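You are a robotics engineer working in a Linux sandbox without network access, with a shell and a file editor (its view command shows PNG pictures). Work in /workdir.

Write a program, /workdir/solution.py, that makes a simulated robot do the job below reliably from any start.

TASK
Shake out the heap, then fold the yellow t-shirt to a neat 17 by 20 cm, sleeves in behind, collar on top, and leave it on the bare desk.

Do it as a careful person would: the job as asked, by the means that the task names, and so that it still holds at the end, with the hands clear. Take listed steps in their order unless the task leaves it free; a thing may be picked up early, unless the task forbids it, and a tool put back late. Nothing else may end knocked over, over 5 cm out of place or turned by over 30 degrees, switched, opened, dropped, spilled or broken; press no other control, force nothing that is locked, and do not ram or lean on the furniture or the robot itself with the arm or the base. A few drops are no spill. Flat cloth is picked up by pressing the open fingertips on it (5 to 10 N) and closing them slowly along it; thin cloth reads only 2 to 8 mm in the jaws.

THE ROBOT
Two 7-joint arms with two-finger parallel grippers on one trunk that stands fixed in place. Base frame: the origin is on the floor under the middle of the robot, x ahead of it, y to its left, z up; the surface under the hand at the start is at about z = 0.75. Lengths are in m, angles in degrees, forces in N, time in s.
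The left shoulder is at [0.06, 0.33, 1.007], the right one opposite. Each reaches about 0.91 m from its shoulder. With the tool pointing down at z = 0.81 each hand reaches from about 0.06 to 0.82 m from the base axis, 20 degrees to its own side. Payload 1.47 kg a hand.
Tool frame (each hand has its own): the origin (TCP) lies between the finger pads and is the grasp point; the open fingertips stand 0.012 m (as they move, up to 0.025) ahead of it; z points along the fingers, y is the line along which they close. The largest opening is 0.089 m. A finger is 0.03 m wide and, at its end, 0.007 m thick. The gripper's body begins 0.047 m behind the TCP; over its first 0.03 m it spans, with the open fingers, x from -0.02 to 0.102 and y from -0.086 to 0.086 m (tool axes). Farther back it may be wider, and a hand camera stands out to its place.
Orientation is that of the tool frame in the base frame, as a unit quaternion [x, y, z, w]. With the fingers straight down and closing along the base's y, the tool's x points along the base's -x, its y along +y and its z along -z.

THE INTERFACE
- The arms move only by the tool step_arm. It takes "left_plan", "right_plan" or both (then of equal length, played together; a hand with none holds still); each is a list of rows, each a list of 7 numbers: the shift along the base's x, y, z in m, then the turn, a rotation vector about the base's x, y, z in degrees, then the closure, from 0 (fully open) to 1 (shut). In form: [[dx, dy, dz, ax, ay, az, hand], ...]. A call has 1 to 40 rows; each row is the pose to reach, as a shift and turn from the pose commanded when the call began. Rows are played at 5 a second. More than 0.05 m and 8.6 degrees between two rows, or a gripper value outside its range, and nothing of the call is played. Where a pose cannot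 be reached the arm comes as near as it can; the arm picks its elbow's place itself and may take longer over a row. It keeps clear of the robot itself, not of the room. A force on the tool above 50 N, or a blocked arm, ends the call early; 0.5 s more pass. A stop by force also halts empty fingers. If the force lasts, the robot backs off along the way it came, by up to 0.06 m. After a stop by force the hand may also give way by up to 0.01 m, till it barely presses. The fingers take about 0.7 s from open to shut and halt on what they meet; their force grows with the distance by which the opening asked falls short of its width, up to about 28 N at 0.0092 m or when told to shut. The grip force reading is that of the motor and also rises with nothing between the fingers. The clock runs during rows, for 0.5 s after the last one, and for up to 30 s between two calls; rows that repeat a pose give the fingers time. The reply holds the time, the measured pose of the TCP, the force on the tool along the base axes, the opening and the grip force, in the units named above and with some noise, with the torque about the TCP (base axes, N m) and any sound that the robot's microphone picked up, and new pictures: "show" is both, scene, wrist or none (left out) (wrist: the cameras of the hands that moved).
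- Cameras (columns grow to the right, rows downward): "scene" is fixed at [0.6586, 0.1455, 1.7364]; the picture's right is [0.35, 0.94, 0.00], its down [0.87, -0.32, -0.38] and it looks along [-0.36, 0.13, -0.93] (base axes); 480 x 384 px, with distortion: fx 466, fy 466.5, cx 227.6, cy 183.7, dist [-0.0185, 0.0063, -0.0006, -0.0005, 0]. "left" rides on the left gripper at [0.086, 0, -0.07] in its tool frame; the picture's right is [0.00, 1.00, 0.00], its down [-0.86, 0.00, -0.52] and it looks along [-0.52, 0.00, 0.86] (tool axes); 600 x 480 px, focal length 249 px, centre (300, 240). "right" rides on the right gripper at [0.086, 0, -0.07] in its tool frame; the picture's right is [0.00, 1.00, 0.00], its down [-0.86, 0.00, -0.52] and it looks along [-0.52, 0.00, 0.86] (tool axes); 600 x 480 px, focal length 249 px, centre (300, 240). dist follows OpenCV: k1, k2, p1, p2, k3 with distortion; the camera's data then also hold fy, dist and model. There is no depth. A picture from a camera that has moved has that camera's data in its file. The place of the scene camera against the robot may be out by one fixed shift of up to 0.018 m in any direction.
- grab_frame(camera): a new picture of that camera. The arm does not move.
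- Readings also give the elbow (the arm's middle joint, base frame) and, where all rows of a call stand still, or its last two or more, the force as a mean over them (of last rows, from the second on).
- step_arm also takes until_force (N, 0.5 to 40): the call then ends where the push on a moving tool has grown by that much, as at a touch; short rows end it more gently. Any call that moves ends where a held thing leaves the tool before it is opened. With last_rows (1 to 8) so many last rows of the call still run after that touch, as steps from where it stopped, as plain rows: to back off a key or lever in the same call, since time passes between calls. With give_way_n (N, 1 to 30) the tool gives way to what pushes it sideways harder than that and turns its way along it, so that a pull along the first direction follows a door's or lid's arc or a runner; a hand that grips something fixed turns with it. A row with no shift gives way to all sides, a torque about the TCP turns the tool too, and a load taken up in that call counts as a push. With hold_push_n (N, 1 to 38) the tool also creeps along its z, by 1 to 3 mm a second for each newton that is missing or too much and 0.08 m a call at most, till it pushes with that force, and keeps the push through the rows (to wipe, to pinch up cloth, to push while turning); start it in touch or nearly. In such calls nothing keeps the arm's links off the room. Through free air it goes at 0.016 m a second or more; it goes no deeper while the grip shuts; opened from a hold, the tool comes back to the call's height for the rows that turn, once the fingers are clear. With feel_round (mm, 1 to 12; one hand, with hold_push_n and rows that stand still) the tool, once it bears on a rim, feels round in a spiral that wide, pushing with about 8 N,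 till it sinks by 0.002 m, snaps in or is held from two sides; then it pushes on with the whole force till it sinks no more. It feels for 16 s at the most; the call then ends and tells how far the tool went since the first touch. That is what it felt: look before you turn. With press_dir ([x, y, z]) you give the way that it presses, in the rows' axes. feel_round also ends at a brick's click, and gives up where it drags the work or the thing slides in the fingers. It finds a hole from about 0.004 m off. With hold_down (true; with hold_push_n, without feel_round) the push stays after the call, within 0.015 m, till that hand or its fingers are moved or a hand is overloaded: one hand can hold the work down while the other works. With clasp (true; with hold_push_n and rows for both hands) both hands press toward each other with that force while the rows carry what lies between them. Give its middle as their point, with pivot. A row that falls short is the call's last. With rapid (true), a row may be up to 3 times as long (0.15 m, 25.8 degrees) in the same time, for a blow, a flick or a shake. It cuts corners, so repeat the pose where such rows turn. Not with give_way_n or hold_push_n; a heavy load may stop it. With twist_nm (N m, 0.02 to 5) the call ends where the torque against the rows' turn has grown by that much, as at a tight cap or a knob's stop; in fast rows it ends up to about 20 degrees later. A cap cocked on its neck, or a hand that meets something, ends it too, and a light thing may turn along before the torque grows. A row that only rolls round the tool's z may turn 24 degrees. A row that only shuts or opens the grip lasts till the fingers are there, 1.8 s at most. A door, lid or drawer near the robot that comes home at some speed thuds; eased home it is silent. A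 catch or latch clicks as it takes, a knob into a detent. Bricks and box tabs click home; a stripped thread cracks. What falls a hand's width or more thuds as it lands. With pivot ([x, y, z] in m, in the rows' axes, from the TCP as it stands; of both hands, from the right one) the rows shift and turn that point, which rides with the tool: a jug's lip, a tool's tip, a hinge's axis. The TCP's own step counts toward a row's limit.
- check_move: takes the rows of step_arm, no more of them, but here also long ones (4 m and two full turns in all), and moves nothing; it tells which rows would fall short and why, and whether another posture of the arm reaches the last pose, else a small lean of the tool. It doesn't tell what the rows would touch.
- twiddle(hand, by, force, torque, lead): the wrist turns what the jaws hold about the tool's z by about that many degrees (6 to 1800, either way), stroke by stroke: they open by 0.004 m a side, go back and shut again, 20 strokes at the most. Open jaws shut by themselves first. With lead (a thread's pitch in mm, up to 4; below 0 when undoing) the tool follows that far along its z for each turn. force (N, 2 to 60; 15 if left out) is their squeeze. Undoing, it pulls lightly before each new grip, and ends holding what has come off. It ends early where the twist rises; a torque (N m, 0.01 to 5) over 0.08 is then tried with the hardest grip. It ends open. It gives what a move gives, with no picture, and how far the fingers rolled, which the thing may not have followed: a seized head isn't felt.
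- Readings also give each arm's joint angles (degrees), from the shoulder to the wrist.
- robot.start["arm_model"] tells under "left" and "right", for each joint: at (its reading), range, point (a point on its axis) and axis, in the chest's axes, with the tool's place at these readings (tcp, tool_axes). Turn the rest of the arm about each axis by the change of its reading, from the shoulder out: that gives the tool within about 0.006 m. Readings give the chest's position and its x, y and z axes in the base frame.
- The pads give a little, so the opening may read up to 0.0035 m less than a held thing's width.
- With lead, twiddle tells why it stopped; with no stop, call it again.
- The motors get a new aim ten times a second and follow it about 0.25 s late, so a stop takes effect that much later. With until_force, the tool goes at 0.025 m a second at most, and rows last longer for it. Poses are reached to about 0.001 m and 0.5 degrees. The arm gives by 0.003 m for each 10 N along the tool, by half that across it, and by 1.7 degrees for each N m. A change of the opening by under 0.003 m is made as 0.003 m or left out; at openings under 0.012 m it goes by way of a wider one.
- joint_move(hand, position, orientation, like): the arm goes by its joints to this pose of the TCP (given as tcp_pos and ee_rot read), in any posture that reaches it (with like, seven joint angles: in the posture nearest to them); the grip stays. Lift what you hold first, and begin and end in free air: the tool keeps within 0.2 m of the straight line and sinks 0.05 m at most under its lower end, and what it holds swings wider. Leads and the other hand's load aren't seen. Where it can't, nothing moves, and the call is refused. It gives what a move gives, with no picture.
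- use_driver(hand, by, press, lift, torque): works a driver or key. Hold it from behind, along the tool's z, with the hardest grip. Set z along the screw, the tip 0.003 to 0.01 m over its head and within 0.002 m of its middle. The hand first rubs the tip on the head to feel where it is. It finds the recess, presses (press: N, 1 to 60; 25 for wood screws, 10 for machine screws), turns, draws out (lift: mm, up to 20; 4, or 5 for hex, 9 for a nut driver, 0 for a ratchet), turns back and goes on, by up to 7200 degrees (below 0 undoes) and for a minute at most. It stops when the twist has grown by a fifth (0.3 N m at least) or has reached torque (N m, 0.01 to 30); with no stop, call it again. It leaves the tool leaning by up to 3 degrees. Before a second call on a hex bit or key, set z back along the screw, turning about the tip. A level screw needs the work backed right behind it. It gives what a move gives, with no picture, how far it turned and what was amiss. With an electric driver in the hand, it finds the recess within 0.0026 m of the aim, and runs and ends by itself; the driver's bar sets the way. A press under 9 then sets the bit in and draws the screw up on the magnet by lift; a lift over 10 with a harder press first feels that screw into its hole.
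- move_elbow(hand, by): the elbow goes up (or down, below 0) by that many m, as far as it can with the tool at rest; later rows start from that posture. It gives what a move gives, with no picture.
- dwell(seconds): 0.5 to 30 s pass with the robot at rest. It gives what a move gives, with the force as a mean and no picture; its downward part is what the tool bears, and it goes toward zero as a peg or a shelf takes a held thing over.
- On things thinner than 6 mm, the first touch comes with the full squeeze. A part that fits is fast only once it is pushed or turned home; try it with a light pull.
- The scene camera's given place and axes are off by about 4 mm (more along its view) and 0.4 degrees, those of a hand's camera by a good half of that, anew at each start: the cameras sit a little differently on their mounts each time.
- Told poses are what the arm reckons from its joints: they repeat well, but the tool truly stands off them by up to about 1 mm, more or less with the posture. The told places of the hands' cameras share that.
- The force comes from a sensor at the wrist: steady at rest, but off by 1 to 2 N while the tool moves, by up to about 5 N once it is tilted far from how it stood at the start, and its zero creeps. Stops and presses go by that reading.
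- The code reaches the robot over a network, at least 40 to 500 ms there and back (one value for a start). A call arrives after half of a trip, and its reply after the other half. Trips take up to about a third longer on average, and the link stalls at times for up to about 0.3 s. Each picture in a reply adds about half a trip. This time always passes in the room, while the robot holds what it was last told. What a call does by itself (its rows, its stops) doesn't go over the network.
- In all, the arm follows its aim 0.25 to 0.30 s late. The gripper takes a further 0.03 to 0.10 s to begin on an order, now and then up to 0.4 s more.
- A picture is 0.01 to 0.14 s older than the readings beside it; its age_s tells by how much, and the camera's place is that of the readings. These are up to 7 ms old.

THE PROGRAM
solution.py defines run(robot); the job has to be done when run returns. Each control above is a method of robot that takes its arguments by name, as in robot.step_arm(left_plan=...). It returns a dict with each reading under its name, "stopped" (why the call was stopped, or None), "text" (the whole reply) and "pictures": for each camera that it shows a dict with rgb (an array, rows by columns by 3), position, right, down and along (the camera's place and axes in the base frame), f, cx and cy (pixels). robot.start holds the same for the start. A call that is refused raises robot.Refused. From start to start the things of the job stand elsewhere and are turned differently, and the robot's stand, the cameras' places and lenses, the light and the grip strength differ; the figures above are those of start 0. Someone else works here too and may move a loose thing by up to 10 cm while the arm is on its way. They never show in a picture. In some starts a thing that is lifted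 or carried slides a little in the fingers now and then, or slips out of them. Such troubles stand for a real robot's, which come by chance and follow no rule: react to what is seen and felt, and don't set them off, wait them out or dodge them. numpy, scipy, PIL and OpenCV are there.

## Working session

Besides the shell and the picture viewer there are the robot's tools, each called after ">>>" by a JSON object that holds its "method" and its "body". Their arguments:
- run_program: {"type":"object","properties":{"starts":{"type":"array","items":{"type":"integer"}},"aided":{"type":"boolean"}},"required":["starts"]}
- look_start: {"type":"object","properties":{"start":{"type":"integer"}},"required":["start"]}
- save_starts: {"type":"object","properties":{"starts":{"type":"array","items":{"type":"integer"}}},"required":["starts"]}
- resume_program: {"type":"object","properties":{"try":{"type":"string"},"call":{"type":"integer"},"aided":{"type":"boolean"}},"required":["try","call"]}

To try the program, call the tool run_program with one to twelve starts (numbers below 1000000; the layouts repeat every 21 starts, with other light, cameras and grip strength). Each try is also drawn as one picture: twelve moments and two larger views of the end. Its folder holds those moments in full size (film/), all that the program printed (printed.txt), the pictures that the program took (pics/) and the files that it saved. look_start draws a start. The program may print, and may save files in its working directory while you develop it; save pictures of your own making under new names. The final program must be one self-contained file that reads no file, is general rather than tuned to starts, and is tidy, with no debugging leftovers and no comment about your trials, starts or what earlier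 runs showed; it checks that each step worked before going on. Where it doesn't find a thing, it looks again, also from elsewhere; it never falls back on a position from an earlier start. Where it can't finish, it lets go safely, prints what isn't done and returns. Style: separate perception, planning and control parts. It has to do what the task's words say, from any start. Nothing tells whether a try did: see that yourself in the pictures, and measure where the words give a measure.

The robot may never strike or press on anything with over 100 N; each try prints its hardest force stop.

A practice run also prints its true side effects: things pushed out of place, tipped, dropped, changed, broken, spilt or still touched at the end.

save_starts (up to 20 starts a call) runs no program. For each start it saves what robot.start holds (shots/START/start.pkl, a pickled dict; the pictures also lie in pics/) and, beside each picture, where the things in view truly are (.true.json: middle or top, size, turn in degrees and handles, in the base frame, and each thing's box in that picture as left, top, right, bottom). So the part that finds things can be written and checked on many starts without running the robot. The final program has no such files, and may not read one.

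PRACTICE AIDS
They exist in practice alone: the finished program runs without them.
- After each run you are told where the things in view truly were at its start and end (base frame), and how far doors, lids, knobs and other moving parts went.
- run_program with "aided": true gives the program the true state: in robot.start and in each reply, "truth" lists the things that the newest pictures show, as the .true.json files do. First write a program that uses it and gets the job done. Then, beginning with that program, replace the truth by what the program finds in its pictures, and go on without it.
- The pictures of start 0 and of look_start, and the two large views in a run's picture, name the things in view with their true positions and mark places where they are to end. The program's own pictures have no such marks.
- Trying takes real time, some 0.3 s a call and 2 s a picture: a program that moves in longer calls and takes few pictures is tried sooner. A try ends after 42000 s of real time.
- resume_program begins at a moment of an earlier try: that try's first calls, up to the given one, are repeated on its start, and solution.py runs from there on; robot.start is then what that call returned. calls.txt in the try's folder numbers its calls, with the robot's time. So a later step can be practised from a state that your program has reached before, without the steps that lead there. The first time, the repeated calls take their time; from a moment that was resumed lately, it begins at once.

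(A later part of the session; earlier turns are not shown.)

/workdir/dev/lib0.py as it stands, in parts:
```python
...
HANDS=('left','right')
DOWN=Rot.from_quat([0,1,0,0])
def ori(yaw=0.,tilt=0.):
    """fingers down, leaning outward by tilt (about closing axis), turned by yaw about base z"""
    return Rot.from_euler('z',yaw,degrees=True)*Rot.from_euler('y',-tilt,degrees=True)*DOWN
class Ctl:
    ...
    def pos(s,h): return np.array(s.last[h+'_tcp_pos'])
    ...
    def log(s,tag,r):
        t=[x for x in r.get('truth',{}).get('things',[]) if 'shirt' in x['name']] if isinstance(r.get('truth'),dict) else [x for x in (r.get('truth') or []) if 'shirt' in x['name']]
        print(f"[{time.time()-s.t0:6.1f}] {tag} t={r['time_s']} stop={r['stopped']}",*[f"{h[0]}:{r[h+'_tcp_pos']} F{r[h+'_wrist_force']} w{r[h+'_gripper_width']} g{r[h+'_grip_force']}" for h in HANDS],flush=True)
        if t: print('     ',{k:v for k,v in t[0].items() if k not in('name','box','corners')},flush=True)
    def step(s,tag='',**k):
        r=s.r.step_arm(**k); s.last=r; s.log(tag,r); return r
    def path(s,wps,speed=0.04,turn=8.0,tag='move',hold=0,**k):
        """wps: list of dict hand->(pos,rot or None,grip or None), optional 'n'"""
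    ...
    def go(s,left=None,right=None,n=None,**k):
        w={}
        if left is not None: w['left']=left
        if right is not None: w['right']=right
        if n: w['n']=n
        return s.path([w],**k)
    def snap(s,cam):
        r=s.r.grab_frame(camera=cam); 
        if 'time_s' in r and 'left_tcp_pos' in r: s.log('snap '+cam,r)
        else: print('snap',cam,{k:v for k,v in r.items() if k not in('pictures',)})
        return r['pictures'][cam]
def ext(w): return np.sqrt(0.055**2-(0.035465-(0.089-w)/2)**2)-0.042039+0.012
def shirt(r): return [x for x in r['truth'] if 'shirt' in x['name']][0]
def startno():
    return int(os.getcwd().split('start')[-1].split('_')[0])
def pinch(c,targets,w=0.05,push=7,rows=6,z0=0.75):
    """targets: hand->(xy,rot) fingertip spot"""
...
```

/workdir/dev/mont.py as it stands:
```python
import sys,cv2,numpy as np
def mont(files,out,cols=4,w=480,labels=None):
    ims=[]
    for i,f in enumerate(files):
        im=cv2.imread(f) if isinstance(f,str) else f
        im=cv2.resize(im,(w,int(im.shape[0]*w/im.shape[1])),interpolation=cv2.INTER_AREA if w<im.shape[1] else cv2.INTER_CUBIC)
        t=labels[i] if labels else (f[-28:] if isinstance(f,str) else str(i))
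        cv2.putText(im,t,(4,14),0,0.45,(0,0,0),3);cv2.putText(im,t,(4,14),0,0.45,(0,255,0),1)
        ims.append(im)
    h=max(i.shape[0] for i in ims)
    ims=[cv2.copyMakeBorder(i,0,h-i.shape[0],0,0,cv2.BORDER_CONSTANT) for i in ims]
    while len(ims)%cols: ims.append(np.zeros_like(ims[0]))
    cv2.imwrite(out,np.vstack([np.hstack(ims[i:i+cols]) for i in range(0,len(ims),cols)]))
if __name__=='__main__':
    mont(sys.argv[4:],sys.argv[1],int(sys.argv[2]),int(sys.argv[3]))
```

>>> {"method": "run_program", "body": {"starts": [1,15,16,18], "aided": true}}

```text
start 1: the program ran to its end; ended at 19 s after 8 calls; force stops 0; side effects: kid tee is still touched; picture: runs/004_start1/film.png
truly, at the start (base frame, m): bare desk top [0.515, -0.106, 0.75], turned -90.0 degrees; yellow t-shirt middle [0.47, 0.403, 0.784], its own corners (two of the hem, then the upper outer ends) [[0.37, 0.383, 0.753], [0.462, 0.369, 0.751], [0.53, 0.324, 0.754], [0.448, 0.502, 0.751]], the middle of its top edge [0.569, 0.433, 0.761], 23% lying open; white box middle [0.712, -0.35, 0.825], turned -93.0 degrees; thick USB cable middle [0.82, -0.134, 0.759]
truly, at the end (base frame, m): bare desk top [0.515, -0.106, 0.75], turned -90.0 degrees; yellow t-shirt middle [0.507, 0.226, 1.199], its own corners (two of the hem, then the upper outer ends) [[0.482, 0.184, 1.164], [0.517, 0.172, 1.136], [0.568, 0.271, 1.062], [0.432, 0.203, 1.105]], the middle of its top edge [0.474, 0.228, 1.105], 14% lying open; white box middle [0.712, -0.35, 0.825], turned -93.0 degrees
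0.414, 0.336, 0.893], 'top_z': 1.025, 'own_corners': [[0.388, 0.292, 0.858], [0.425, 0.28, 0.83], [0.477, 0.378, 0.756], [0.329, 0.313, 0.802]], 'lies_open': 0.14, 'neck': [0.383, 0.342, 0.798]}
[  84.4] move t=12.7 stop=None l:[0.4752, 0.2248, 1.3055] F[-0.2, 0.2, -0.1] w0.0019 g23.8 r:[0.4001, -0.2205, 1.0507] F[-0.1, -0.1, 0.2] w0.089 g0.1
      {'centre': [0.505, 0.224, 1.2], 'top_z': 1.332, 'own_corners': [[0.48, 0.183, 1.165], [0.516, 0.168, 1.137], [0.563, 0.264, 1.061], [0.428, 0.2, 1.107]], 'lies_open': 0.13, 'neck': [0.471, 0.223, 1.106]}
time_s: 12.7
left_tcp_pos: [0.4752, 0.2248, 1.3055]
left_ee_rot: [0.173, 0.985, 0.0, 0.001]
left_wrist_force: [-0.2, 0.2, -0.1]
left_torque: [-0.03, -0.01, 0.0]
left_gripper_width: 0.0019
left_grip_force: 23.8
left_joint angles: [12.1, 22.0, 5.3, 24.2, -2.8, 133.7, 175.3]
left_elbow: [0.214, 0.2919,
snap right {'stopped': None, 'text': 'taken', 'taken': '', 'truth': [{'name': 'bare desk', 'top': [0.515, -0.106, 0.75], 'size': [1.26, 0.426], 'yaw': -90.0}, {'name': 'yellow t-shirt', 'centre': [0.504, 0.227, 1.199], 'corners': [[0.588, 0.209, 1.199], [0.534, 0.296, 1.102], [0.411, 0.214, 1.111], [0.482, 0.135, 1.21]], 'top_z': 1.331, 'own_corners': [[0.481, 0.183, 1.164], [0.517, 0.17, 1.137], [0.559, 0.272, 1.061], [0.424, 0.208, 1.107]], 'lies_open': 0.14, 'neck': [0.467, 0.232, 1.106]}, {'name': 'white box', 'centre': [0.712, -0.35, 0.825], 'size': [0.314, 0.234, 0.15], 'yaw': -93.0, 'tilt': 0, 'foot_top_z': [0.75, 0.9]}]}
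[ 126.6] shake t=18.6 stop=None l:[0.4755, 0.2256, 1.3048] F[0.3, -0.5, -0.4] w0.0019 g23.4 r:[0.4003, -0.2204, 1.0506] F[-0.2, -0.1, 0.4] w0.089 g0.0
      {'centre': [0.504, 0.226, 1.199], 'top_z': 1.331, 'own_corners': [[0.481, 0.184, 1.164], [0.517, 0.171, 1.137], [0.558, 0.27, 1.06], [0.427, 0.204, 1.106]], 'lies_open': 0.13, 'neck': [0.469, 0.227, 1.105]}
snap right {'stopped': None, 'text': 'taken', 'taken': '', 'truth': [{'name': 'bare desk', 'top': [0.515, -0.106, 0.75], 'size': [1.26, 0.426], 'yaw': -90.0}, {'name': 'yellow t-shirt', 'centre': [0.506, 0.226, 1.199], 'corners': [[0.59, 0.207, 1.2], [0.541, 0.296, 1.103], [0.417, 0.207, 1.116], [0.48, 0.136, 1.209]], 'top_z': 1.331, 'own_corners': [[0.482, 0.184, 1.164], [0.52, 0.171, 1.136], [0.566, 0.272, 1.062], [0.431, 0.202, 1.105]], 'lies_open': 0.14, 'neck': [0.473, 0.228, 1.105]}, {'name': 'white box', 'centre': [0.712, -0.35, 0.825], 'size': [0.314, 0.234, 0.15], 'yaw': -93.0, 'tilt': 0, 'foot_top_z': [0.75, 0.9]}]}
06:22:41

start 15: the program ran to its end; ended at 21 s after 8 calls; force stops 0; side effects: none; picture: runs/004_start15/film.png
truly, at the start (base frame, m): bare desk top [0.565, -0.056, 0.75], turned -90.0 degrees; yellow t-shirt middle [0.534, 0.439, 0.784], its own corners (two of the hem, then the upper outer ends) [[0.432, 0.436, 0.753], [0.52, 0.407, 0.751], [0.58, 0.35, 0.754], [0.529, 0.54, 0.751]], the middle of its top edge [0.637, 0.451, 0.761], 23% lying open; white box middle [0.762, -0.3, 0.825], turned -93.0 degrees
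truly, at the end (base frame, m): bare desk top [0.565, -0.056, 0.75], turned -90.0 degrees; yellow t-shirt middle [0.534, 0.439, 0.784], its own corners (two of the hem, then the upper outer ends) [[0.432, 0.436, 0.753], [0.52, 0.407, 0.751], [0.58, 0.35, 0.754], [0.529, 0.54, 0.751]], the middle of its top edge [0.637, 0.451, 0.761], 23% lying open; white box middle [0.762, -0.3, 0.825], turned -93.0 degrees
   {'centre': [0.534, 0.439, 0.784], 'top_z': 0.866, 'own_corners': [[0.432, 0.436, 0.753], [0.52, 0.407, 0.751], [0.58, 0.35, 0.754], [0.529, 0.54, 0.751]], 'lies_open': 0.23, 'neck': [0.637, 0.451, 0.761]}
[  15.7] move t=14.1 stop=None l:[0.4825, 0.2243, 1.3002] F[0.1, -0.4, 0.1] w0.0 g21.0 r:[0.4401, -0.1229, 1.0061] F[-0.4, 0.0, 0.0] w0.0888 g0.1
      {'centre': [0.534, 0.439, 0.784], 'top_z': 0.866, 'own_corners': [[0.432, 0.436, 0.753], [0.52, 0.407, 0.751], [0.58, 0.35, 0.754], [0.529, 0.54, 0.751]], 'lies_open': 0.23, 'neck': [0.637, 0.451, 0.761]}
time_s: 14.1
left_tcp_pos: [0.4825, 0.2243, 1.3002]
left_ee_rot: [0.176, 0.984, 0.0, 0.003]
left_wrist_force: [0.1, -0.4, 0.1]
left_torque: [0.07, 0.02, 0.0]
left_gripper_width: 0.0
left_grip_force: 21.0
left_joint angles: [173.6, -28.5, -111.8, 23.6, -40.8, 136.9, -173.5]
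left_elbow: [0.2209, 0.299
snap right {'stopped': None, 'text': 'taken', 'taken': '', 'truth': [{'name': 'bare desk', 'top': [0.565, -0.056, 0.75], 'size': [1.26, 0.426], 'yaw': -90.0}, {'name': 'yellow t-shirt', 'centre': [0.534, 0.439, 0.784], 'corners': [[0.639, 0.456, 0.753], [0.533, 0.559, 0.758], [0.434, 0.402, 0.759], [0.571, 0.342, 0.765]], 'top_z': 0.866, 'own_corners': [[0.432, 0.436, 0.753], [0.52, 0.407, 0.751], [0.58, 0.35, 0.754], [0.529, 0.54, 0.751]], 'lies_open': 0.23, 'neck': [0.637, 0.451, 0.761]}, {'name': 'white box', 'centre': [0.762, -0.3, 0.825], 'size': [0.314, 0.234, 0.15], 'yaw': -93.0, 'tilt': 0, 'foot_top_z': [0.75, 0.9]}]}
[  21.3] shake t=20.7 stop=None l:[0.4824, 0.2241, 1.2997] F[0.3, -0.2, 0.3] w0.0 g20.9 r:[0.4401, -0.1227, 1.006] F[-0.2, 0.0, 0.0] w0.0888 g0.1
      {'centre': [0.534, 0.439, 0.784], 'top_z': 0.866, 'own_corners': [[0.432, 0.436, 0.753], [0.52, 0.407, 0.751], [0.58, 0.35, 0.754], [0.529, 0.54, 0.751]], 'lies_open': 0.23, 'neck': [0.637, 0.451, 0.761]}
snap right {'stopped': None, 'text': 'taken', 'taken': '', 'truth': [{'name': 'bare desk', 'top': [0.565, -0.056, 0.75], 'size': [1.26, 0.426], 'yaw': -90.0}, {'name': 'yellow t-shirt', 'centre': [0.534, 0.439, 0.784], 'corners': [[0.639, 0.456, 0.753], [0.533, 0.559, 0.758], [0.434, 0.402, 0.759], [0.571, 0.342, 0.765]], 'top_z': 0.866, 'own_corners': [[0.432, 0.436, 0.753], [0.52, 0.407, 0.751], [0.58, 0.35, 0.754], [0.529, 0.54, 0.751]], 'lies_open': 0.23, 'neck': [0.637, 0.451, 0.761]}, {'name': 'white box', 'centre': [0.762, -0.3, 0.825], 'size': [0.314, 0.234, 0.15], 'yaw': -93.0, 'tilt': 0, 'foot_top_z': [0.75, 0.9]}]}
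06:20:55

start 16: the program crashed; ended at 4 s after 2 calls; force stops 0; side effects: none; picture: runs/004_start16/film.png
truly, at the start (base frame, m): bare desk top [0.565, -0.056, 0.75], turned -90.0 degrees; yellow t-shirt middle [0.508, 0.388, 0.784], its own corners (two of the hem, then the upper outer ends) [[0.409, 0.363, 0.753], [0.501, 0.353, 0.751], [0.571, 0.311, 0.754], [0.481, 0.486, 0.751]], the middle of its top edge [0.605, 0.422, 0.761], 23% lying open; white box middle [0.762, -0.3, 0.825], turned -93.0 degrees
truly, at the end (base frame, m): bare desk top [0.565, -0.056, 0.75], turned -90.0 degrees; yellow t-shirt middle [0.508, 0.388, 0.784], its own corners (two of the hem, then the upper outer ends) [[0.409, 0.363, 0.753], [0.501, 0.353, 0.751], [0.571, 0.311, 0.754], [0.481, 0.486, 0.751]], the middle of its top edge [0.605, 0.422, 0.761], 23% lying open; white box middle [0.762, -0.3, 0.825], turned -93.0 degrees
06:20:33
[   2.5] above t=3.8 stop=stopped in row 9 (left hand): the arm was blocked; the commanded pose is now the measured one l:[0.5541, 0.3726, 0.9046] F[0.2, 0.2, 0.0] w0.0504 g0.2 r:[0.4478, -0.1108, 1.0033] F[-0.2, -0.3, -0.1] w0.0888 g0.1
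      {'centre': [0.508, 0.388, 0.784], 'top_z': 0.866, 'own_corners': [[0.409, 0.363, 0.753], [0.501, 0.353, 0.751], [0.571, 0.311, 0.754], [0.481, 0.486, 0.751]], 'lies_open': 0.23, 'neck': [0.605, 0.422, 0.761]}
Traceback (most recent call last):
  File "solution.py", line 11, in run
    r=pinch(c,{'left':(q,ori(-20))},w=0.05 if n!=18 else 0.035)
  File "/workdir/dev/lib0.py", line 72, in pinch
    c.path([{h:(tcp(h,-0.003),targets[h][1],g) for h in targets}|{'n':2}],tag='touch',until_force=4)
    ~~~~~~^^^^^^^^^^^^^^^^^^^^^^^^^^^^^^^^^^^^^^^^^^^^^^^^^^^^^^^^^^^^^^^^^^^^^^^^^^^^^^^^^^^^^^^^^^
  File "/workdir/dev/lib0.py", line 48, in path
    r=s.step(tag,**plans,**kk)
  File "/workdir/dev/lib0.py", line 21, in step
    r=s.r.step_arm(**k); s.last=r; s.log(tag,r); return r
Refused: row 1 steps farther than a row can; nothing moved

start 18: the program crashed; ended at 2 s after 2 calls; force stops 0; side effects: none; picture: runs/004_start18/film.png
truly, at the start (base frame, m): bare desk top [0.565, -0.106, 0.75], turned -90.0 degrees; yellow t-shirt middle [0.55, 0.36, 0.784], its own corners (two of the hem, then the upper outer ends) [[0.459, 0.314, 0.753], [0.551, 0.324, 0.751], [0.629, 0.299, 0.754], [0.502, 0.449, 0.751]], the middle of its top edge [0.638, 0.414, 0.761], 23% lying open; white box middle [0.762, -0.35, 0.825], turned -93.0 degrees
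truly, at the end (base frame, m): bare desk top [0.565, -0.106, 0.75], turned -90.0 degrees; yellow t-shirt middle [0.55, 0.36, 0.784], its own corners (two of the hem, then the upper outer ends) [[0.459, 0.314, 0.753], [0.551, 0.324, 0.751], [0.629, 0.299, 0.754], [0.502, 0.449, 0.751]], the middle of its top edge [0.638, 0.414, 0.761], 23% lying open; white box middle [0.762, -0.35, 0.825], turned -93.0 degrees
06:20:32
[   1.4] above t=2.2 stop=stopped in row 8 (left hand): the arm was blocked (forearm on something outside); the commanded pose is now the measured one l:[0.4646, 0.3146, 0.8868] F[0.0, -0.5, 0.1] w0.0352 g0.0 r:[0.4387, -0.1495, 1.0163] F[-0.1, 0.1, -0.2] w0.0888 g0.1
      {'centre': [0.55, 0.36, 0.784], 'top_z': 0.866, 'own_corners': [[0.459, 0.314, 0.753], [0.551, 0.324, 0.751], [0.629, 0.299, 0.754], [0.502, 0.449, 0.751]], 'lies_open': 0.23, 'neck': [0.638, 0.414, 0.761]}
Traceback (most recent call last):
  File "solution.py", line 11, in run
    r=pinch(c,{'left':(q,ori(-20))},w=0.05 if n!=18 else 0.035)
  File "/workdir/dev/lib0.py", line 72, in pinch
    c.path([{h:(tcp(h,-0.003),targets[h][1],g) for h in targets}|{'n':2}],tag='touch',until_force=4)
    ~~~~~~^^^^^^^^^^^^^^^^^^^^^^^^^^^^^^^^^^^^^^^^^^^^^^^^^^^^^^^^^^^^^^^^^^^^^^^^^^^^^^^^^^^^^^^^^^
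  File "/workdir/dev/lib0.py", line 48, in path
    r=s.step(tag,**plans,**kk)
  File "/workdir/dev/lib0.py", line 21, in step
    r=s.r.step_arm(**k); s.last=r; s.log(tag,r); return r
Refused: row 1 steps farther than a row can; nothing moved
```

```bash
cd /workdir; grep -v "^ *{" runs/004_start1/printed.txt | cut -c1-260 | head -40; grep "^\[" runs/004_start15/printed.txt | cut -c1-260; ls runs/004_start1/pics; python3 dev/mont.py dev/m1.png 3 600 runs/004_start16/film/11*.png runs/004_start18/film/11*.png runs/004_start15/film/03*.png $(ls runs/004_start1/pics/*png | tail -3)
```

```text
06:20:32
[   5.1] above t=2.2 stop=None l:[0.3845, 0.3861, 0.7854] F[0.1, 0.2, 0.9] w0.0499 g0.2 r:[0.4996, -0.0927, 1.002] F[-0.3, -0.1, 0.3] w0.089 g0.1
[  13.6] touch t=3.4 stop=stopped in row 2 (left hand): the force on the tool changed by as much as was asked; the commanded pose now lies on the row's line, as far along as the tool got l:[0.3846, 0.3861, 0.7813] F[0.2, -0.5, 2.6] w0.0499 g0.4 r:[0.4995, -0.0
[  34.7] close t=6.0 stop=None l:[0.386, 0.3866, 0.7808] F[-1.0, 0.4, 7.3] w0.0019 g24.2 r:[0.4996, -0.0925, 1.002] F[-0.1, -0.1, 0.0] w0.089 g0.0
time_s: 6.0
left_tcp_pos: [0.386, 0.3866, 0.7808]
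left_ee_rot: [0.174, 0.985, 0.002, 0.002]
left_wrist_force: [-1.0, 0.4, 7.3]
left_mean force: [0.11, 1.49, 7.03]
left_torque: [0.05, -0.09, 0.03]
left_gripper_width: 0.0019
left_grip_force: 24.2
left_joint angles: [-57.4, -4.8, 49.2, 157.5, 8.0, 25.5, 144.5]
left_elbow: [0.0992, 0.3169, 1.3021]
right_tcp_pos: [0.4996, -0.0925, 1.002]
right_ee_rot: [0.001, 1.0, 0.0, 0.0]
right_wrist_force: [-0.1, -0.1, 0.0]
right_mean force: [-0.01, -0.01, 0.03]
right_torque: [0.0, -0.01, -0.01]
right_gripper_width: 0.089
right_grip_force: 0.0
right_joint angles: [7.3, 4.9, 21.9, 105.8, -1.9, 69.7, -150.1]
right_elbow: [0.13, -0.301, 1.2951]
left joints allow a turn about the tool's z of: [320.0, -30.0]
chest position: [-0.0001, -0.0, 1.0071]
chest axes: [[1.0, 0.0, 0.0002], [0.0, 1.0, 0.0001], [-0.0002, -0.0001, 1.0]]
[  60.4] move t=9.4 stop=None l:[0.3834, 0.3349, 0.9979] F[0.1, -0.2, -0.1] w0.0019 g24.4 r:[0.4002, -0.2202, 1.0505] F[-0.4, 0.1, 0.1] w0.089 g0.1
[  84.4] move t=12.7 stop=None l:[0.4752, 0.2248, 1.3055] F[-0.2, 0.2, -0.1] w0.0019 g23.8 r:[0.4001, -0.2205, 1.0507] F[-0.1, -0.1, 0.2] w0.089 g0.1
time_s: 12.7
left_tcp_pos: [0.4752, 0.2248, 1.3055]
left_ee_rot: [0.173, 0.985, 0.0, 0.001]
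left_wrist_force: [-0.2, 0.2, -0.1]
left_torque: [-0.03, -0.01, 0.0]
left_gripper_width: 0.0019
left_grip_force: 23.8
left_joint angles: [12.1, 22.0, 5.3, 24.2, -2.8, 133.7, 175.3]
left_elbow: [0.214, 0.2919,
snap right {'stopped': None, 'text': 'taken', 'taken': '', 'truth': [{'name': 'bare desk', 'top': [0.515, -0.106, 0.75], 'size': [1.26, 0.426], 'yaw': -90.0}, {'name': 'yellow t-shirt', 'centre': [0.504, 0.227, 1.199], 'corners': [[0.588, 0.209, 1.199], [0.534
[ 126.6] shake t=18.6 stop=None l:[0.4755, 0.2256, 1.3048] F[0.3, -0.5, -0.4] w0.0019 g23.4 r:[0.4003, -0.2204, 1.0506] F[-0.2, -0.1, 0.4] w0.089 g0.0
snap right {'stopped': None, 'text': 'taken', 'taken': '', 'truth': [{'name': 'bare desk', 'top': [0.515, -0.106, 0.75], 'size': [1.26, 0.426], 'yaw': -90.0}, {'name': 'yellow t-shirt', 'centre': [0.506, 0.226, 1.199], 'corners': [[0.59, 0.207, 1.2], [0.541, 0
[   6.3] above t=2.8 stop=stopped in row 7 (left hand): the arm was blocked (forearm on something outside); the commanded pose is now the measured one l:[0.5698, 0.3523, 0.8626] F[-0.2, 0.2, 0.4] w0.0496 g0.0 r:[0.4539, -0.09, 0.9912] F[0.2, -0.3, -0.2] w0.088
[   7.9] touch t=5.3 stop=stopped in row 1 (left hand): the arm was blocked; the commanded pose is now the measured one l:[0.5704, 0.3497, 0.8508] F[-0.3, -0.1, 0.1] w0.0496 g0.1 r:[0.4539, -0.0899, 0.9912] F[-0.1, -0.3, 0.0] w0.0888 g0.0
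[  10.4] close t=8.4 stop=None l:[0.5701, 0.3495, 0.8368] F[-0.1, -0.5, 0.5] w0.0 g20.7 r:[0.4539, -0.09, 0.9912] F[-0.1, -0.3, 0.0] w0.0888 g0.0
[  12.1] move t=10.6 stop=stopped in row 4 (left hand): the arm was blocked (forearm on something outside); the commanded pose is now the measured one l:[0.5718, 0.3374, 0.8784] F[-0.3, -0.3, 0.6] w0.0 g21.0 r:[0.4401, -0.1231, 1.006] F[-0.2, 0.0, -0.3] w0.088
[  15.7] move t=14.1 stop=None l:[0.4825, 0.2243, 1.3002] F[0.1, -0.4, 0.1] w0.0 g21.0 r:[0.4401, -0.1229, 1.0061] F[-0.4, 0.0, 0.0] w0.0888 g0.1
[  21.3] shake t=20.7 stop=None l:[0.4824, 0.2241, 1.2997] F[0.3, -0.2, 0.3] w0.0 g20.9 r:[0.4401, -0.1227, 1.006] F[-0.2, 0.0, 0.0] w0.0888 g0.1
000_left.json
000_left.png
000_right.json
000_right.png
000_scene.json
000_scene.png
006_left.json
006_left.png
006_scene.json
006_scene.png
007_right.json
007_right.png
008_left.json
008_left.png
008_scene.json
008_scene.png
009_right.json
009_right.png
```

View /workdir/dev/m1.png

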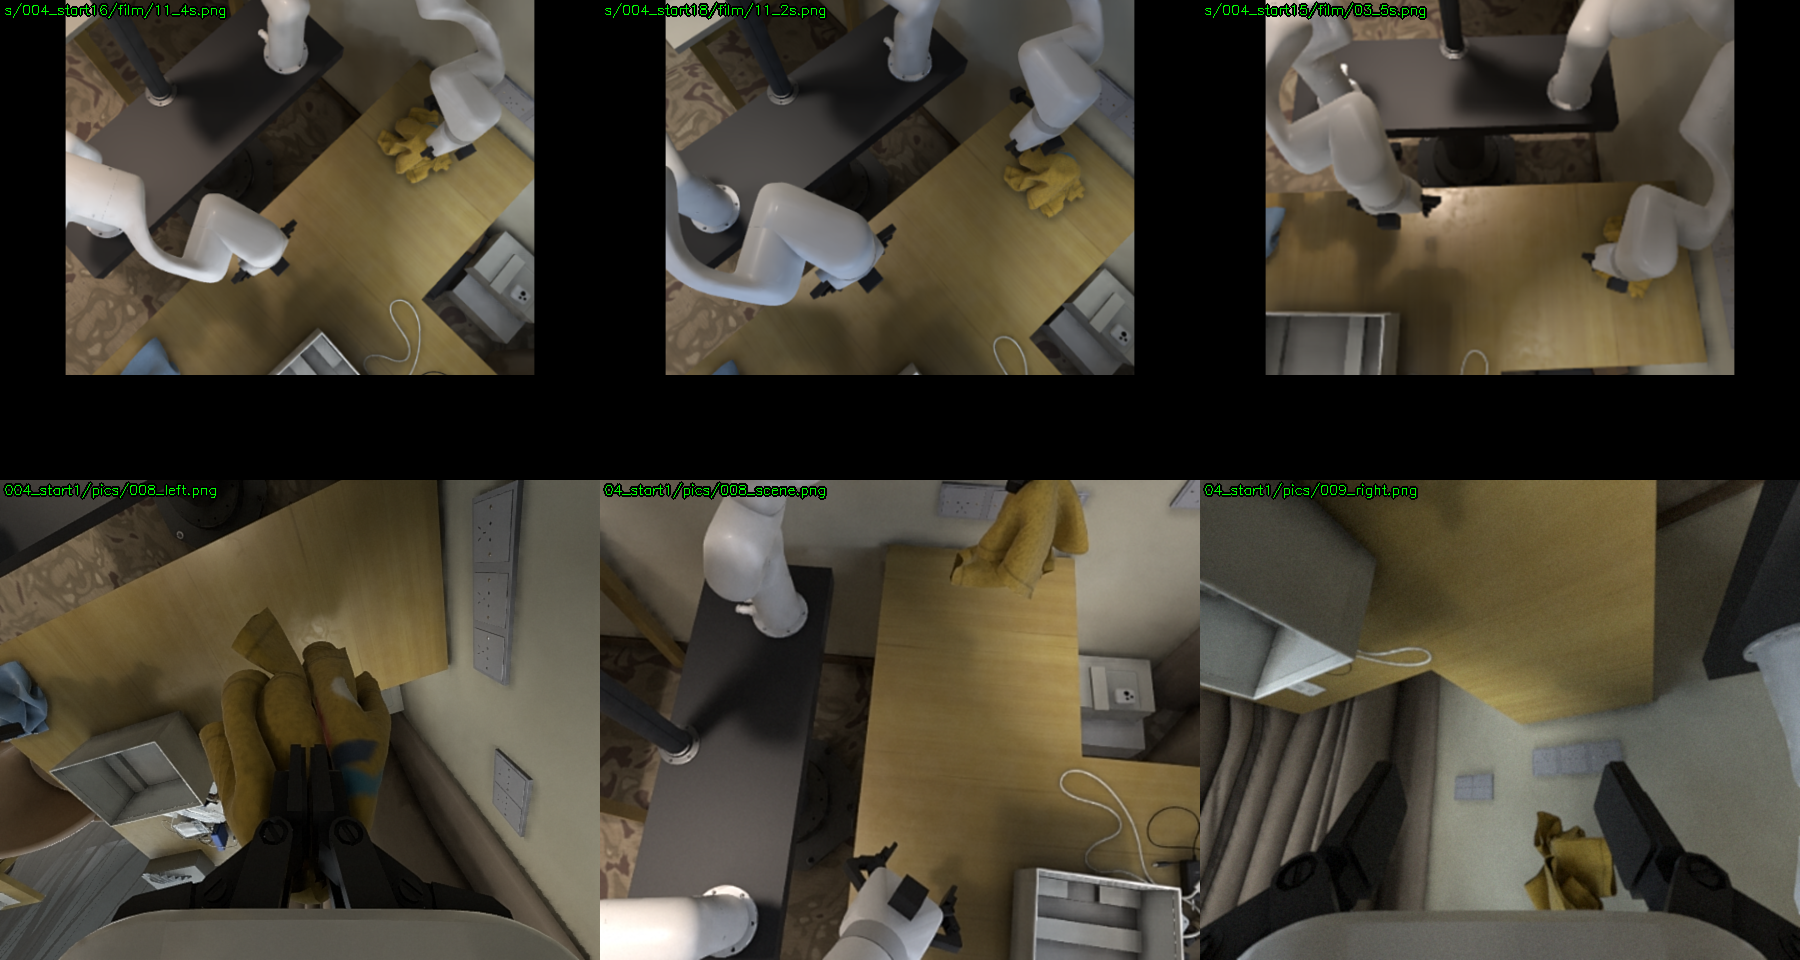

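```bash
cd /workdir; cat > dev/kin.py <<'E'
import numpy as np
from scipy.spatial.transform import Rotation as Rot
def rodr(a,t):
    K=np.array([[0,-a[2],a[1]],[a[2],0,-a[0]],[-a[1],a[0],0]]); return np.eye(3)+np.sin(t)*K+(1-np.cos(t))*K@K
class Kin:
    def __init__(s,start,h):
        m=start['arm_model'][h]; o=np.array(start['chest position'])
        s.at=np.radians(m['at']); s.lim=np.radians(m['range']); s.pt=np.array(m['point'])+o
        s.ax=np.array(m['axis']); s.ax/=np.linalg.norm(s.ax,axis=1)[:,None]
        s.tcp=np.array(m['tcp'])+o; s.R0=Rot.from_matrix(np.array(m['tool_axes']).T).as_matrix()
    def fk(s,q):
        R=np.eye(3); t=np.zeros(3); P=[];A=[]
        for i in range(7):
            P.append(R@s.pt[i]+t); A.append(R@s.ax[i])
            Ri=rodr(s.ax[i],q[i]-s.at[i]); t=R@(s.pt[i]-Ri@s.pt[i])+t; R=R@Ri
        return R@s.tcp+t,R@s.R0,np.array(P),np.array(A)
    def ik(s,p,R,q0,iters=60):
        q=np.array(q0,float)
        for _ in range(iters):
            t,Rt,P,A=s.fk(q)
            e=np.r_[p-t,0.3*Rot.from_matrix(R@Rt.T).as_rotvec()]
            J=np.vstack([np.cross(A,t-P).T,0.3*A.T])
            Ji=J.T@np.linalg.inv(J@J.T+1e-4*np.eye(6))
            dq=Ji@e+(np.eye(7)-Ji@J)@np.array([0,0,-0.3*q[2],0,0,0,0])
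            q=np.clip(q+dq*min(1,0.4/(np.abs(dq).max()+1e-9)),s.lim[:,0],s.lim[:,1])
        return q,np.linalg.norm(e)
if __name__=='__main__':
    import pickle,sys
    sys.path.insert(0,'dev'); from lib0 import ori
    np.set_printoptions(precision=3,suppress=True)
    for n in (0,1,3,15,16):
        st=pickle.load(open(f'shots/{n}/start.pkl','rb'))
        for h in ('left','right'):
            k=Kin(st,h); t,R,P,A=k.fk(np.zeros(7))
            print(n,h,st[h+'_joint angles'])
            if n==0: print(t,R,P,A,sep='\n')
            for sg in (1,):
                q,e=k.ik(np.array([0.45,0.25 if h=='left' else -0.15,1.0]),ori(180).as_matrix(),np.radians([0,0,0,100,0,80,0]))
                print('   ',np.degrees(q),e)
E
python3 dev/kin.py; python3 - <<'E'
import pickle
for n in range(20):
    st=pickle.load(open(f'/workdir/shots/{n}/start.pkl','rb')); print(n,st['left_joint angles'],st['right_joint angles'])
E
```

```text
0 left [-47.8, -32.2, 17.9, 142.5, 10.1, 68.7, 143.8]
[-0.041  0.33   1.889]
[[-1.  0.  0.]
 [-0. -1. -0.]
 [ 0. -0.  1.]]
[[ 0.06   0.33   1.007]
 [ 0.06   0.33   1.007]
 [ 0.06   0.33   1.3  ]
 [ 0.113  0.33   1.3  ]
 [ 0.035  0.33   1.643]
 [ 0.035  0.33   1.643]
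 [-0.041  0.33   1.74 ]]
[[ 0.  0. -1.]
 [-0.  1.  0.]
 [-0.  0. -1.]
 [-0.  1.  0.]
 [ 0.  0. -1.]
 [-0.  1.  0.]
 [-0.  0. -1.]]
    [ 11.624 -14.85    0.002 126.953   0.002  67.894  11.616] 2.8522948539167947e-09
0 right [40.7, 17.8, 5.9, 80.1, -1.8, 82.3, -133.5]
[-0.041 -0.33   1.89 ]
[[-1.  0.  0.]
 [-0. -1. -0.]
 [ 0. -0.  1.]]
[[ 0.06  -0.33   1.007]
 [ 0.06  -0.33   1.007]
 [ 0.06  -0.33   1.3  ]
 [ 0.113 -0.33   1.3  ]
 [ 0.035 -0.33   1.643]
 [ 0.035 -0.33   1.643]
 [-0.041 -0.33   1.74 ]]
[[ 0.  0.  1.]
 [-0.  1.  0.]
 [ 0.  0.  1.]
 [-0.  1. -0.]
 [ 0. -0.  1.]
 [-0.  1. -0.]
 [ 0.  0.  1.]]
    [ 24.741  -8.776   0.002 121.019   0.005  67.746  24.756] 2.760565452399891e-09
1 left [-57.2, -22.4, 47.9, 117.7, 16.7, 78.3, 165.1]
    [ 11.599 -14.851   0.002 126.934   0.     67.917  11.597] 2.8514968599528197e-09
1 right [7.3, 4.9, 21.9, 105.8, -1.9, 69.7, -150.1]
    [ 24.744  -8.797   0.002 121.018   0.005  67.77   24.753] 2.765224809121567e-09
3 left [50.5, -14.5, -24.4, 125.9, -6.5, 67.4, -150.7]
    [ 11.592 -14.88    0.002 126.925   0.004  67.955  11.595] 2.8605213013908367e-09
3 right [58.4, -23.7, -20.5, 118.9, -8.1, 83.5, -139.5]
    [ 24.774  -8.794   0.002 120.996  -0.003  67.79   24.783] 2.7667257019096717e-09
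15 left [54.0, -20.7, -41.8, 126.0, -14.5, 70.4, -160.9]
    [ 11.595 -14.842   0.002 126.912  -0.002  67.932  11.592] 2.8463165910230876e-09
15 right [25.5, -2.5, 5.7, 115.8, 0.3, 66.7, -148.9]
    [ 24.784  -8.779   0.002 120.998  -0.003  67.778  24.792] 2.765166578370514e-09
16 left [35.7, -26.9, -16.3, 125.7, -7.4, 80.3, -157.6]
    [ 11.61  -14.898   0.002 126.98   -0.     67.916  11.6  ] 2.87213058184994e-09
16 right [32.3, -5.9, -2.9, 117.4, -0.4, 68.5, -150.5]
    [ 24.784  -8.798   0.002 121.029   0.001  67.765  24.786] 2.7760463208170087e-09
0 [-47.8, -32.2, 17.9, 142.5, 10.1, 68.7, 143.8] [40.7, 17.8, 5.9, 80.1, -1.8, 82.3, -133.5]
1 [-57.2, -22.4, 47.9, 117.7, 16.7, 78.3, 165.1] [7.3, 4.9, 21.9, 105.8, -1.9, 69.7, -150.1]
2 [51.1, -22.9, -26.0, 121.1, -10.0, 80.0, -151.4] [3.1, 9.7, 26.1, 100.5, -4.4, 70.8, -149.5]
3 [50.5, -14.5, -24.4, 125.9, -6.5, 67.4, -150.7] [58.4, -23.7, -20.5, 118.9, -8.1, 83.5, -139.5]
4 [29.0, -17.6, -6.9, 125.1, -2.2, 72.5, -157.0] [65.7, -22.6, -37.2, 121.9, -13.7, 76.8, -146.0]
5 [-59.4, -29.8, 30.6, 124.3, 14.7, 82.2, 145.7] [42.0, 18.2, 4.6, 85.4, -1.5, 76.5, -133.3]
6 [51.0, -15.1, -24.5, 123.6, -6.6, 70.3, -150.6] [56.5, -21.4, -18.7, 120.1, -6.8, 80.3, -139.8]
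7 [-42.2, -19.8, 17.9, 121.0, 6.1, 77.9, 153.5] [29.2, 7.4, 9.7, 103.3, -1.3, 69.4, -140.7]
8 [-43.5, -19.6, 5.2, 116.3, 1.7, 83.2, 141.2] [33.1, 10.8, 8.6, 96.5, -1.7, 72.8, -138.0]
9 [48.8, -12.5, -21.1, 118.5, -4.7, 73.2, -150.5] [-55.2, 29.0, 76.0, 99.7, -29.2, 74.8, -152.6]
10 [38.8, -18.7, -15.3, 122.3, -5.0, 75.8, -154.5] [85.3, -23.6, -50.5, 115.7, -18.3, 80.3, -139.5]
11 [-50.4, -27.0, 12.5, 122.8, 5.7, 83.8, 140.2] [46.4, 5.8, 3.7, 94.5, -0.4, 79.8, -129.8]
12 [46.7, -10.2, -19.4, 124.1, -3.7, 65.6, -150.9] [66.3, -13.1, -36.5, 119.4, -8.1, 71.3, -146.8]
13 [-40.4, -21.3, 6.0, 117.8, 2.2, 83.4, 144.9] [30.6, 8.8, 9.9, 88.9, -1.5, 82.3, -139.4]
14 [-63.0, -29.6, 35.8, 120.7, 16.9, 84.2, 147.4] [21.9, 19.3, 17.9, 89.2, -6.1, 72.5, -139.3]
15 [54.0, -20.7, -41.8, 126.0, -14.5, 70.4, -160.9] [25.5, -2.5, 5.7, 115.8, 0.3, 66.7, -148.9]
16 [35.7, -26.9, -16.3, 125.7, -7.4, 80.3, -157.6] [32.3, -5.9, -2.9, 117.4, -0.4, 68.5, -150.5]
17 [54.3, -22.4, -42.2, 128.9, -15.9, 68.7, -159.9] [-11.6, 15.2, 45.9, 90.0, -11.0, 79.4, -144.6]
18 [51.5, -28.3, -27.0, 120.1, -12.4, 85.7, -151.7] [83.3, -18.9, -51.1, 120.3, -15.3, 72.5, -141.4]
19 [28.2, -12.3, -16.2, 121.2, -3.6, 70.7, -166.5] [66.0, -20.3, -37.3, 121.9, -12.6, 74.9, -146.2]
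```

```bash
cd /workdir; python3 - <<'E'
import re
s=open('dev/lib0.py').read()
s=s.replace("DOWN=Rot.from_quat([0,1,0,0])","DOWN=Rot.from_quat([1,0,0,0])")
s=s.replace("""        if 'time_s' in r and 'left_tcp_pos' in r: s.log('snap '+cam,r)
        else: print('snap',cam,{k:v for k,v in r.items() if k not in('pictures',)})
""","")
s=s.replace("""stop={r['stopped']}",*[""","""stop={(r['stopped'] or '')[:70]}",*[""")
s+='''
from kin import Kin
def home(c,poses):
    for h,(p,R) in poses.items():
        k=Kin(c.r.start,h); q,e=k.ik(np.array(p),R.as_matrix(),np.radians([0,0,0,100,0,80,0]))
        r=c.r.joint_move(hand=h,position=list(map(float,p)),orientation=list(map(float,R.as_quat())),like=list(map(float,np.degrees(q))))
        c.last=r; c.log('home',r); print(np.degrees(q).round(),r[h+'_joint angles'])
'''
open('dev/lib0.py','w').write(s)
E
cat > solution.py <<'E'
import sys,os
sys.path.insert(0,'/workdir/dev')
from lib0 import *
def run(robot):
    c=Ctl(robot); n=startno()//21; t=shirt(robot.start)
    home(c,{'left':([0.45,0.28,1.05],ori(0,15)),'right':([0.45,-0.15,1.1],ori(0,15))})
    c.snap('left');c.snap('right')
    oc=np.array(t['own_corners']); cen=np.array(t['centre'])
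    if n==1: r=pinch(c,{'left':((0.375,0.36),ori(-100))},w=0.04)   # hem flap
    if n==2: r=pinch(c,{'left':((0.375,0.36),ori(-30,15))},w=0.04)
    if n==3: r=pinch(c,{'left':((0.538,0.338),ori(-20,0))},w=0.04)   # sleeve
    if n==4: r=pinch(c,{'left':((0.538,0.338),ori(-110,0))},w=0.04)
    if n==5: r=pinch(c,{'left':((0.565,0.42),ori(0,0))},w=0.04)   # collar
    if n==6:
        c.go(left=([0.49,0.41,0.95],ori(0,0),0.3))
        c.go(left=([0.49,0.41,0.845],ori(0,0),0.3))
        c.go(left=([0.49,0.41,0.835],ori(0,0),1),n=5)
    p=c.pos('left')
    c.path([{'left':(p+[0,-0.03,0.12],)},{'left':([0.42,0.25,1.3],ori(0,60)),'right':([0.40,-0.12,1.1],ori(80,80))}],show='both')
    pl=[[0,0,z,0,0,0,1] for z in (-0.12,0,-0.12,0,-0.12,0)]
    c.step('shake',left_plan=pl,rapid=True,show='both')
    c.snap('right')
    c.path([{'left':([0.50,0.36,1.1],ori(0,30)),'right':([0.36,-0.25,1.2],ori(30,30))},{'left':([0.50,0.10,0.83],ori(0,0))},{'left':([0.50,-0.02,0.79],ori(0,0))}])
    c.go(left=(None,None,0.3),n=1)
    c.path([{'left':([0.50,0.0,0.9],)},{'left':([0.50,0.2,1.15],ori(0,15),0)}],show='both')
E
```

```text
(no output)
```

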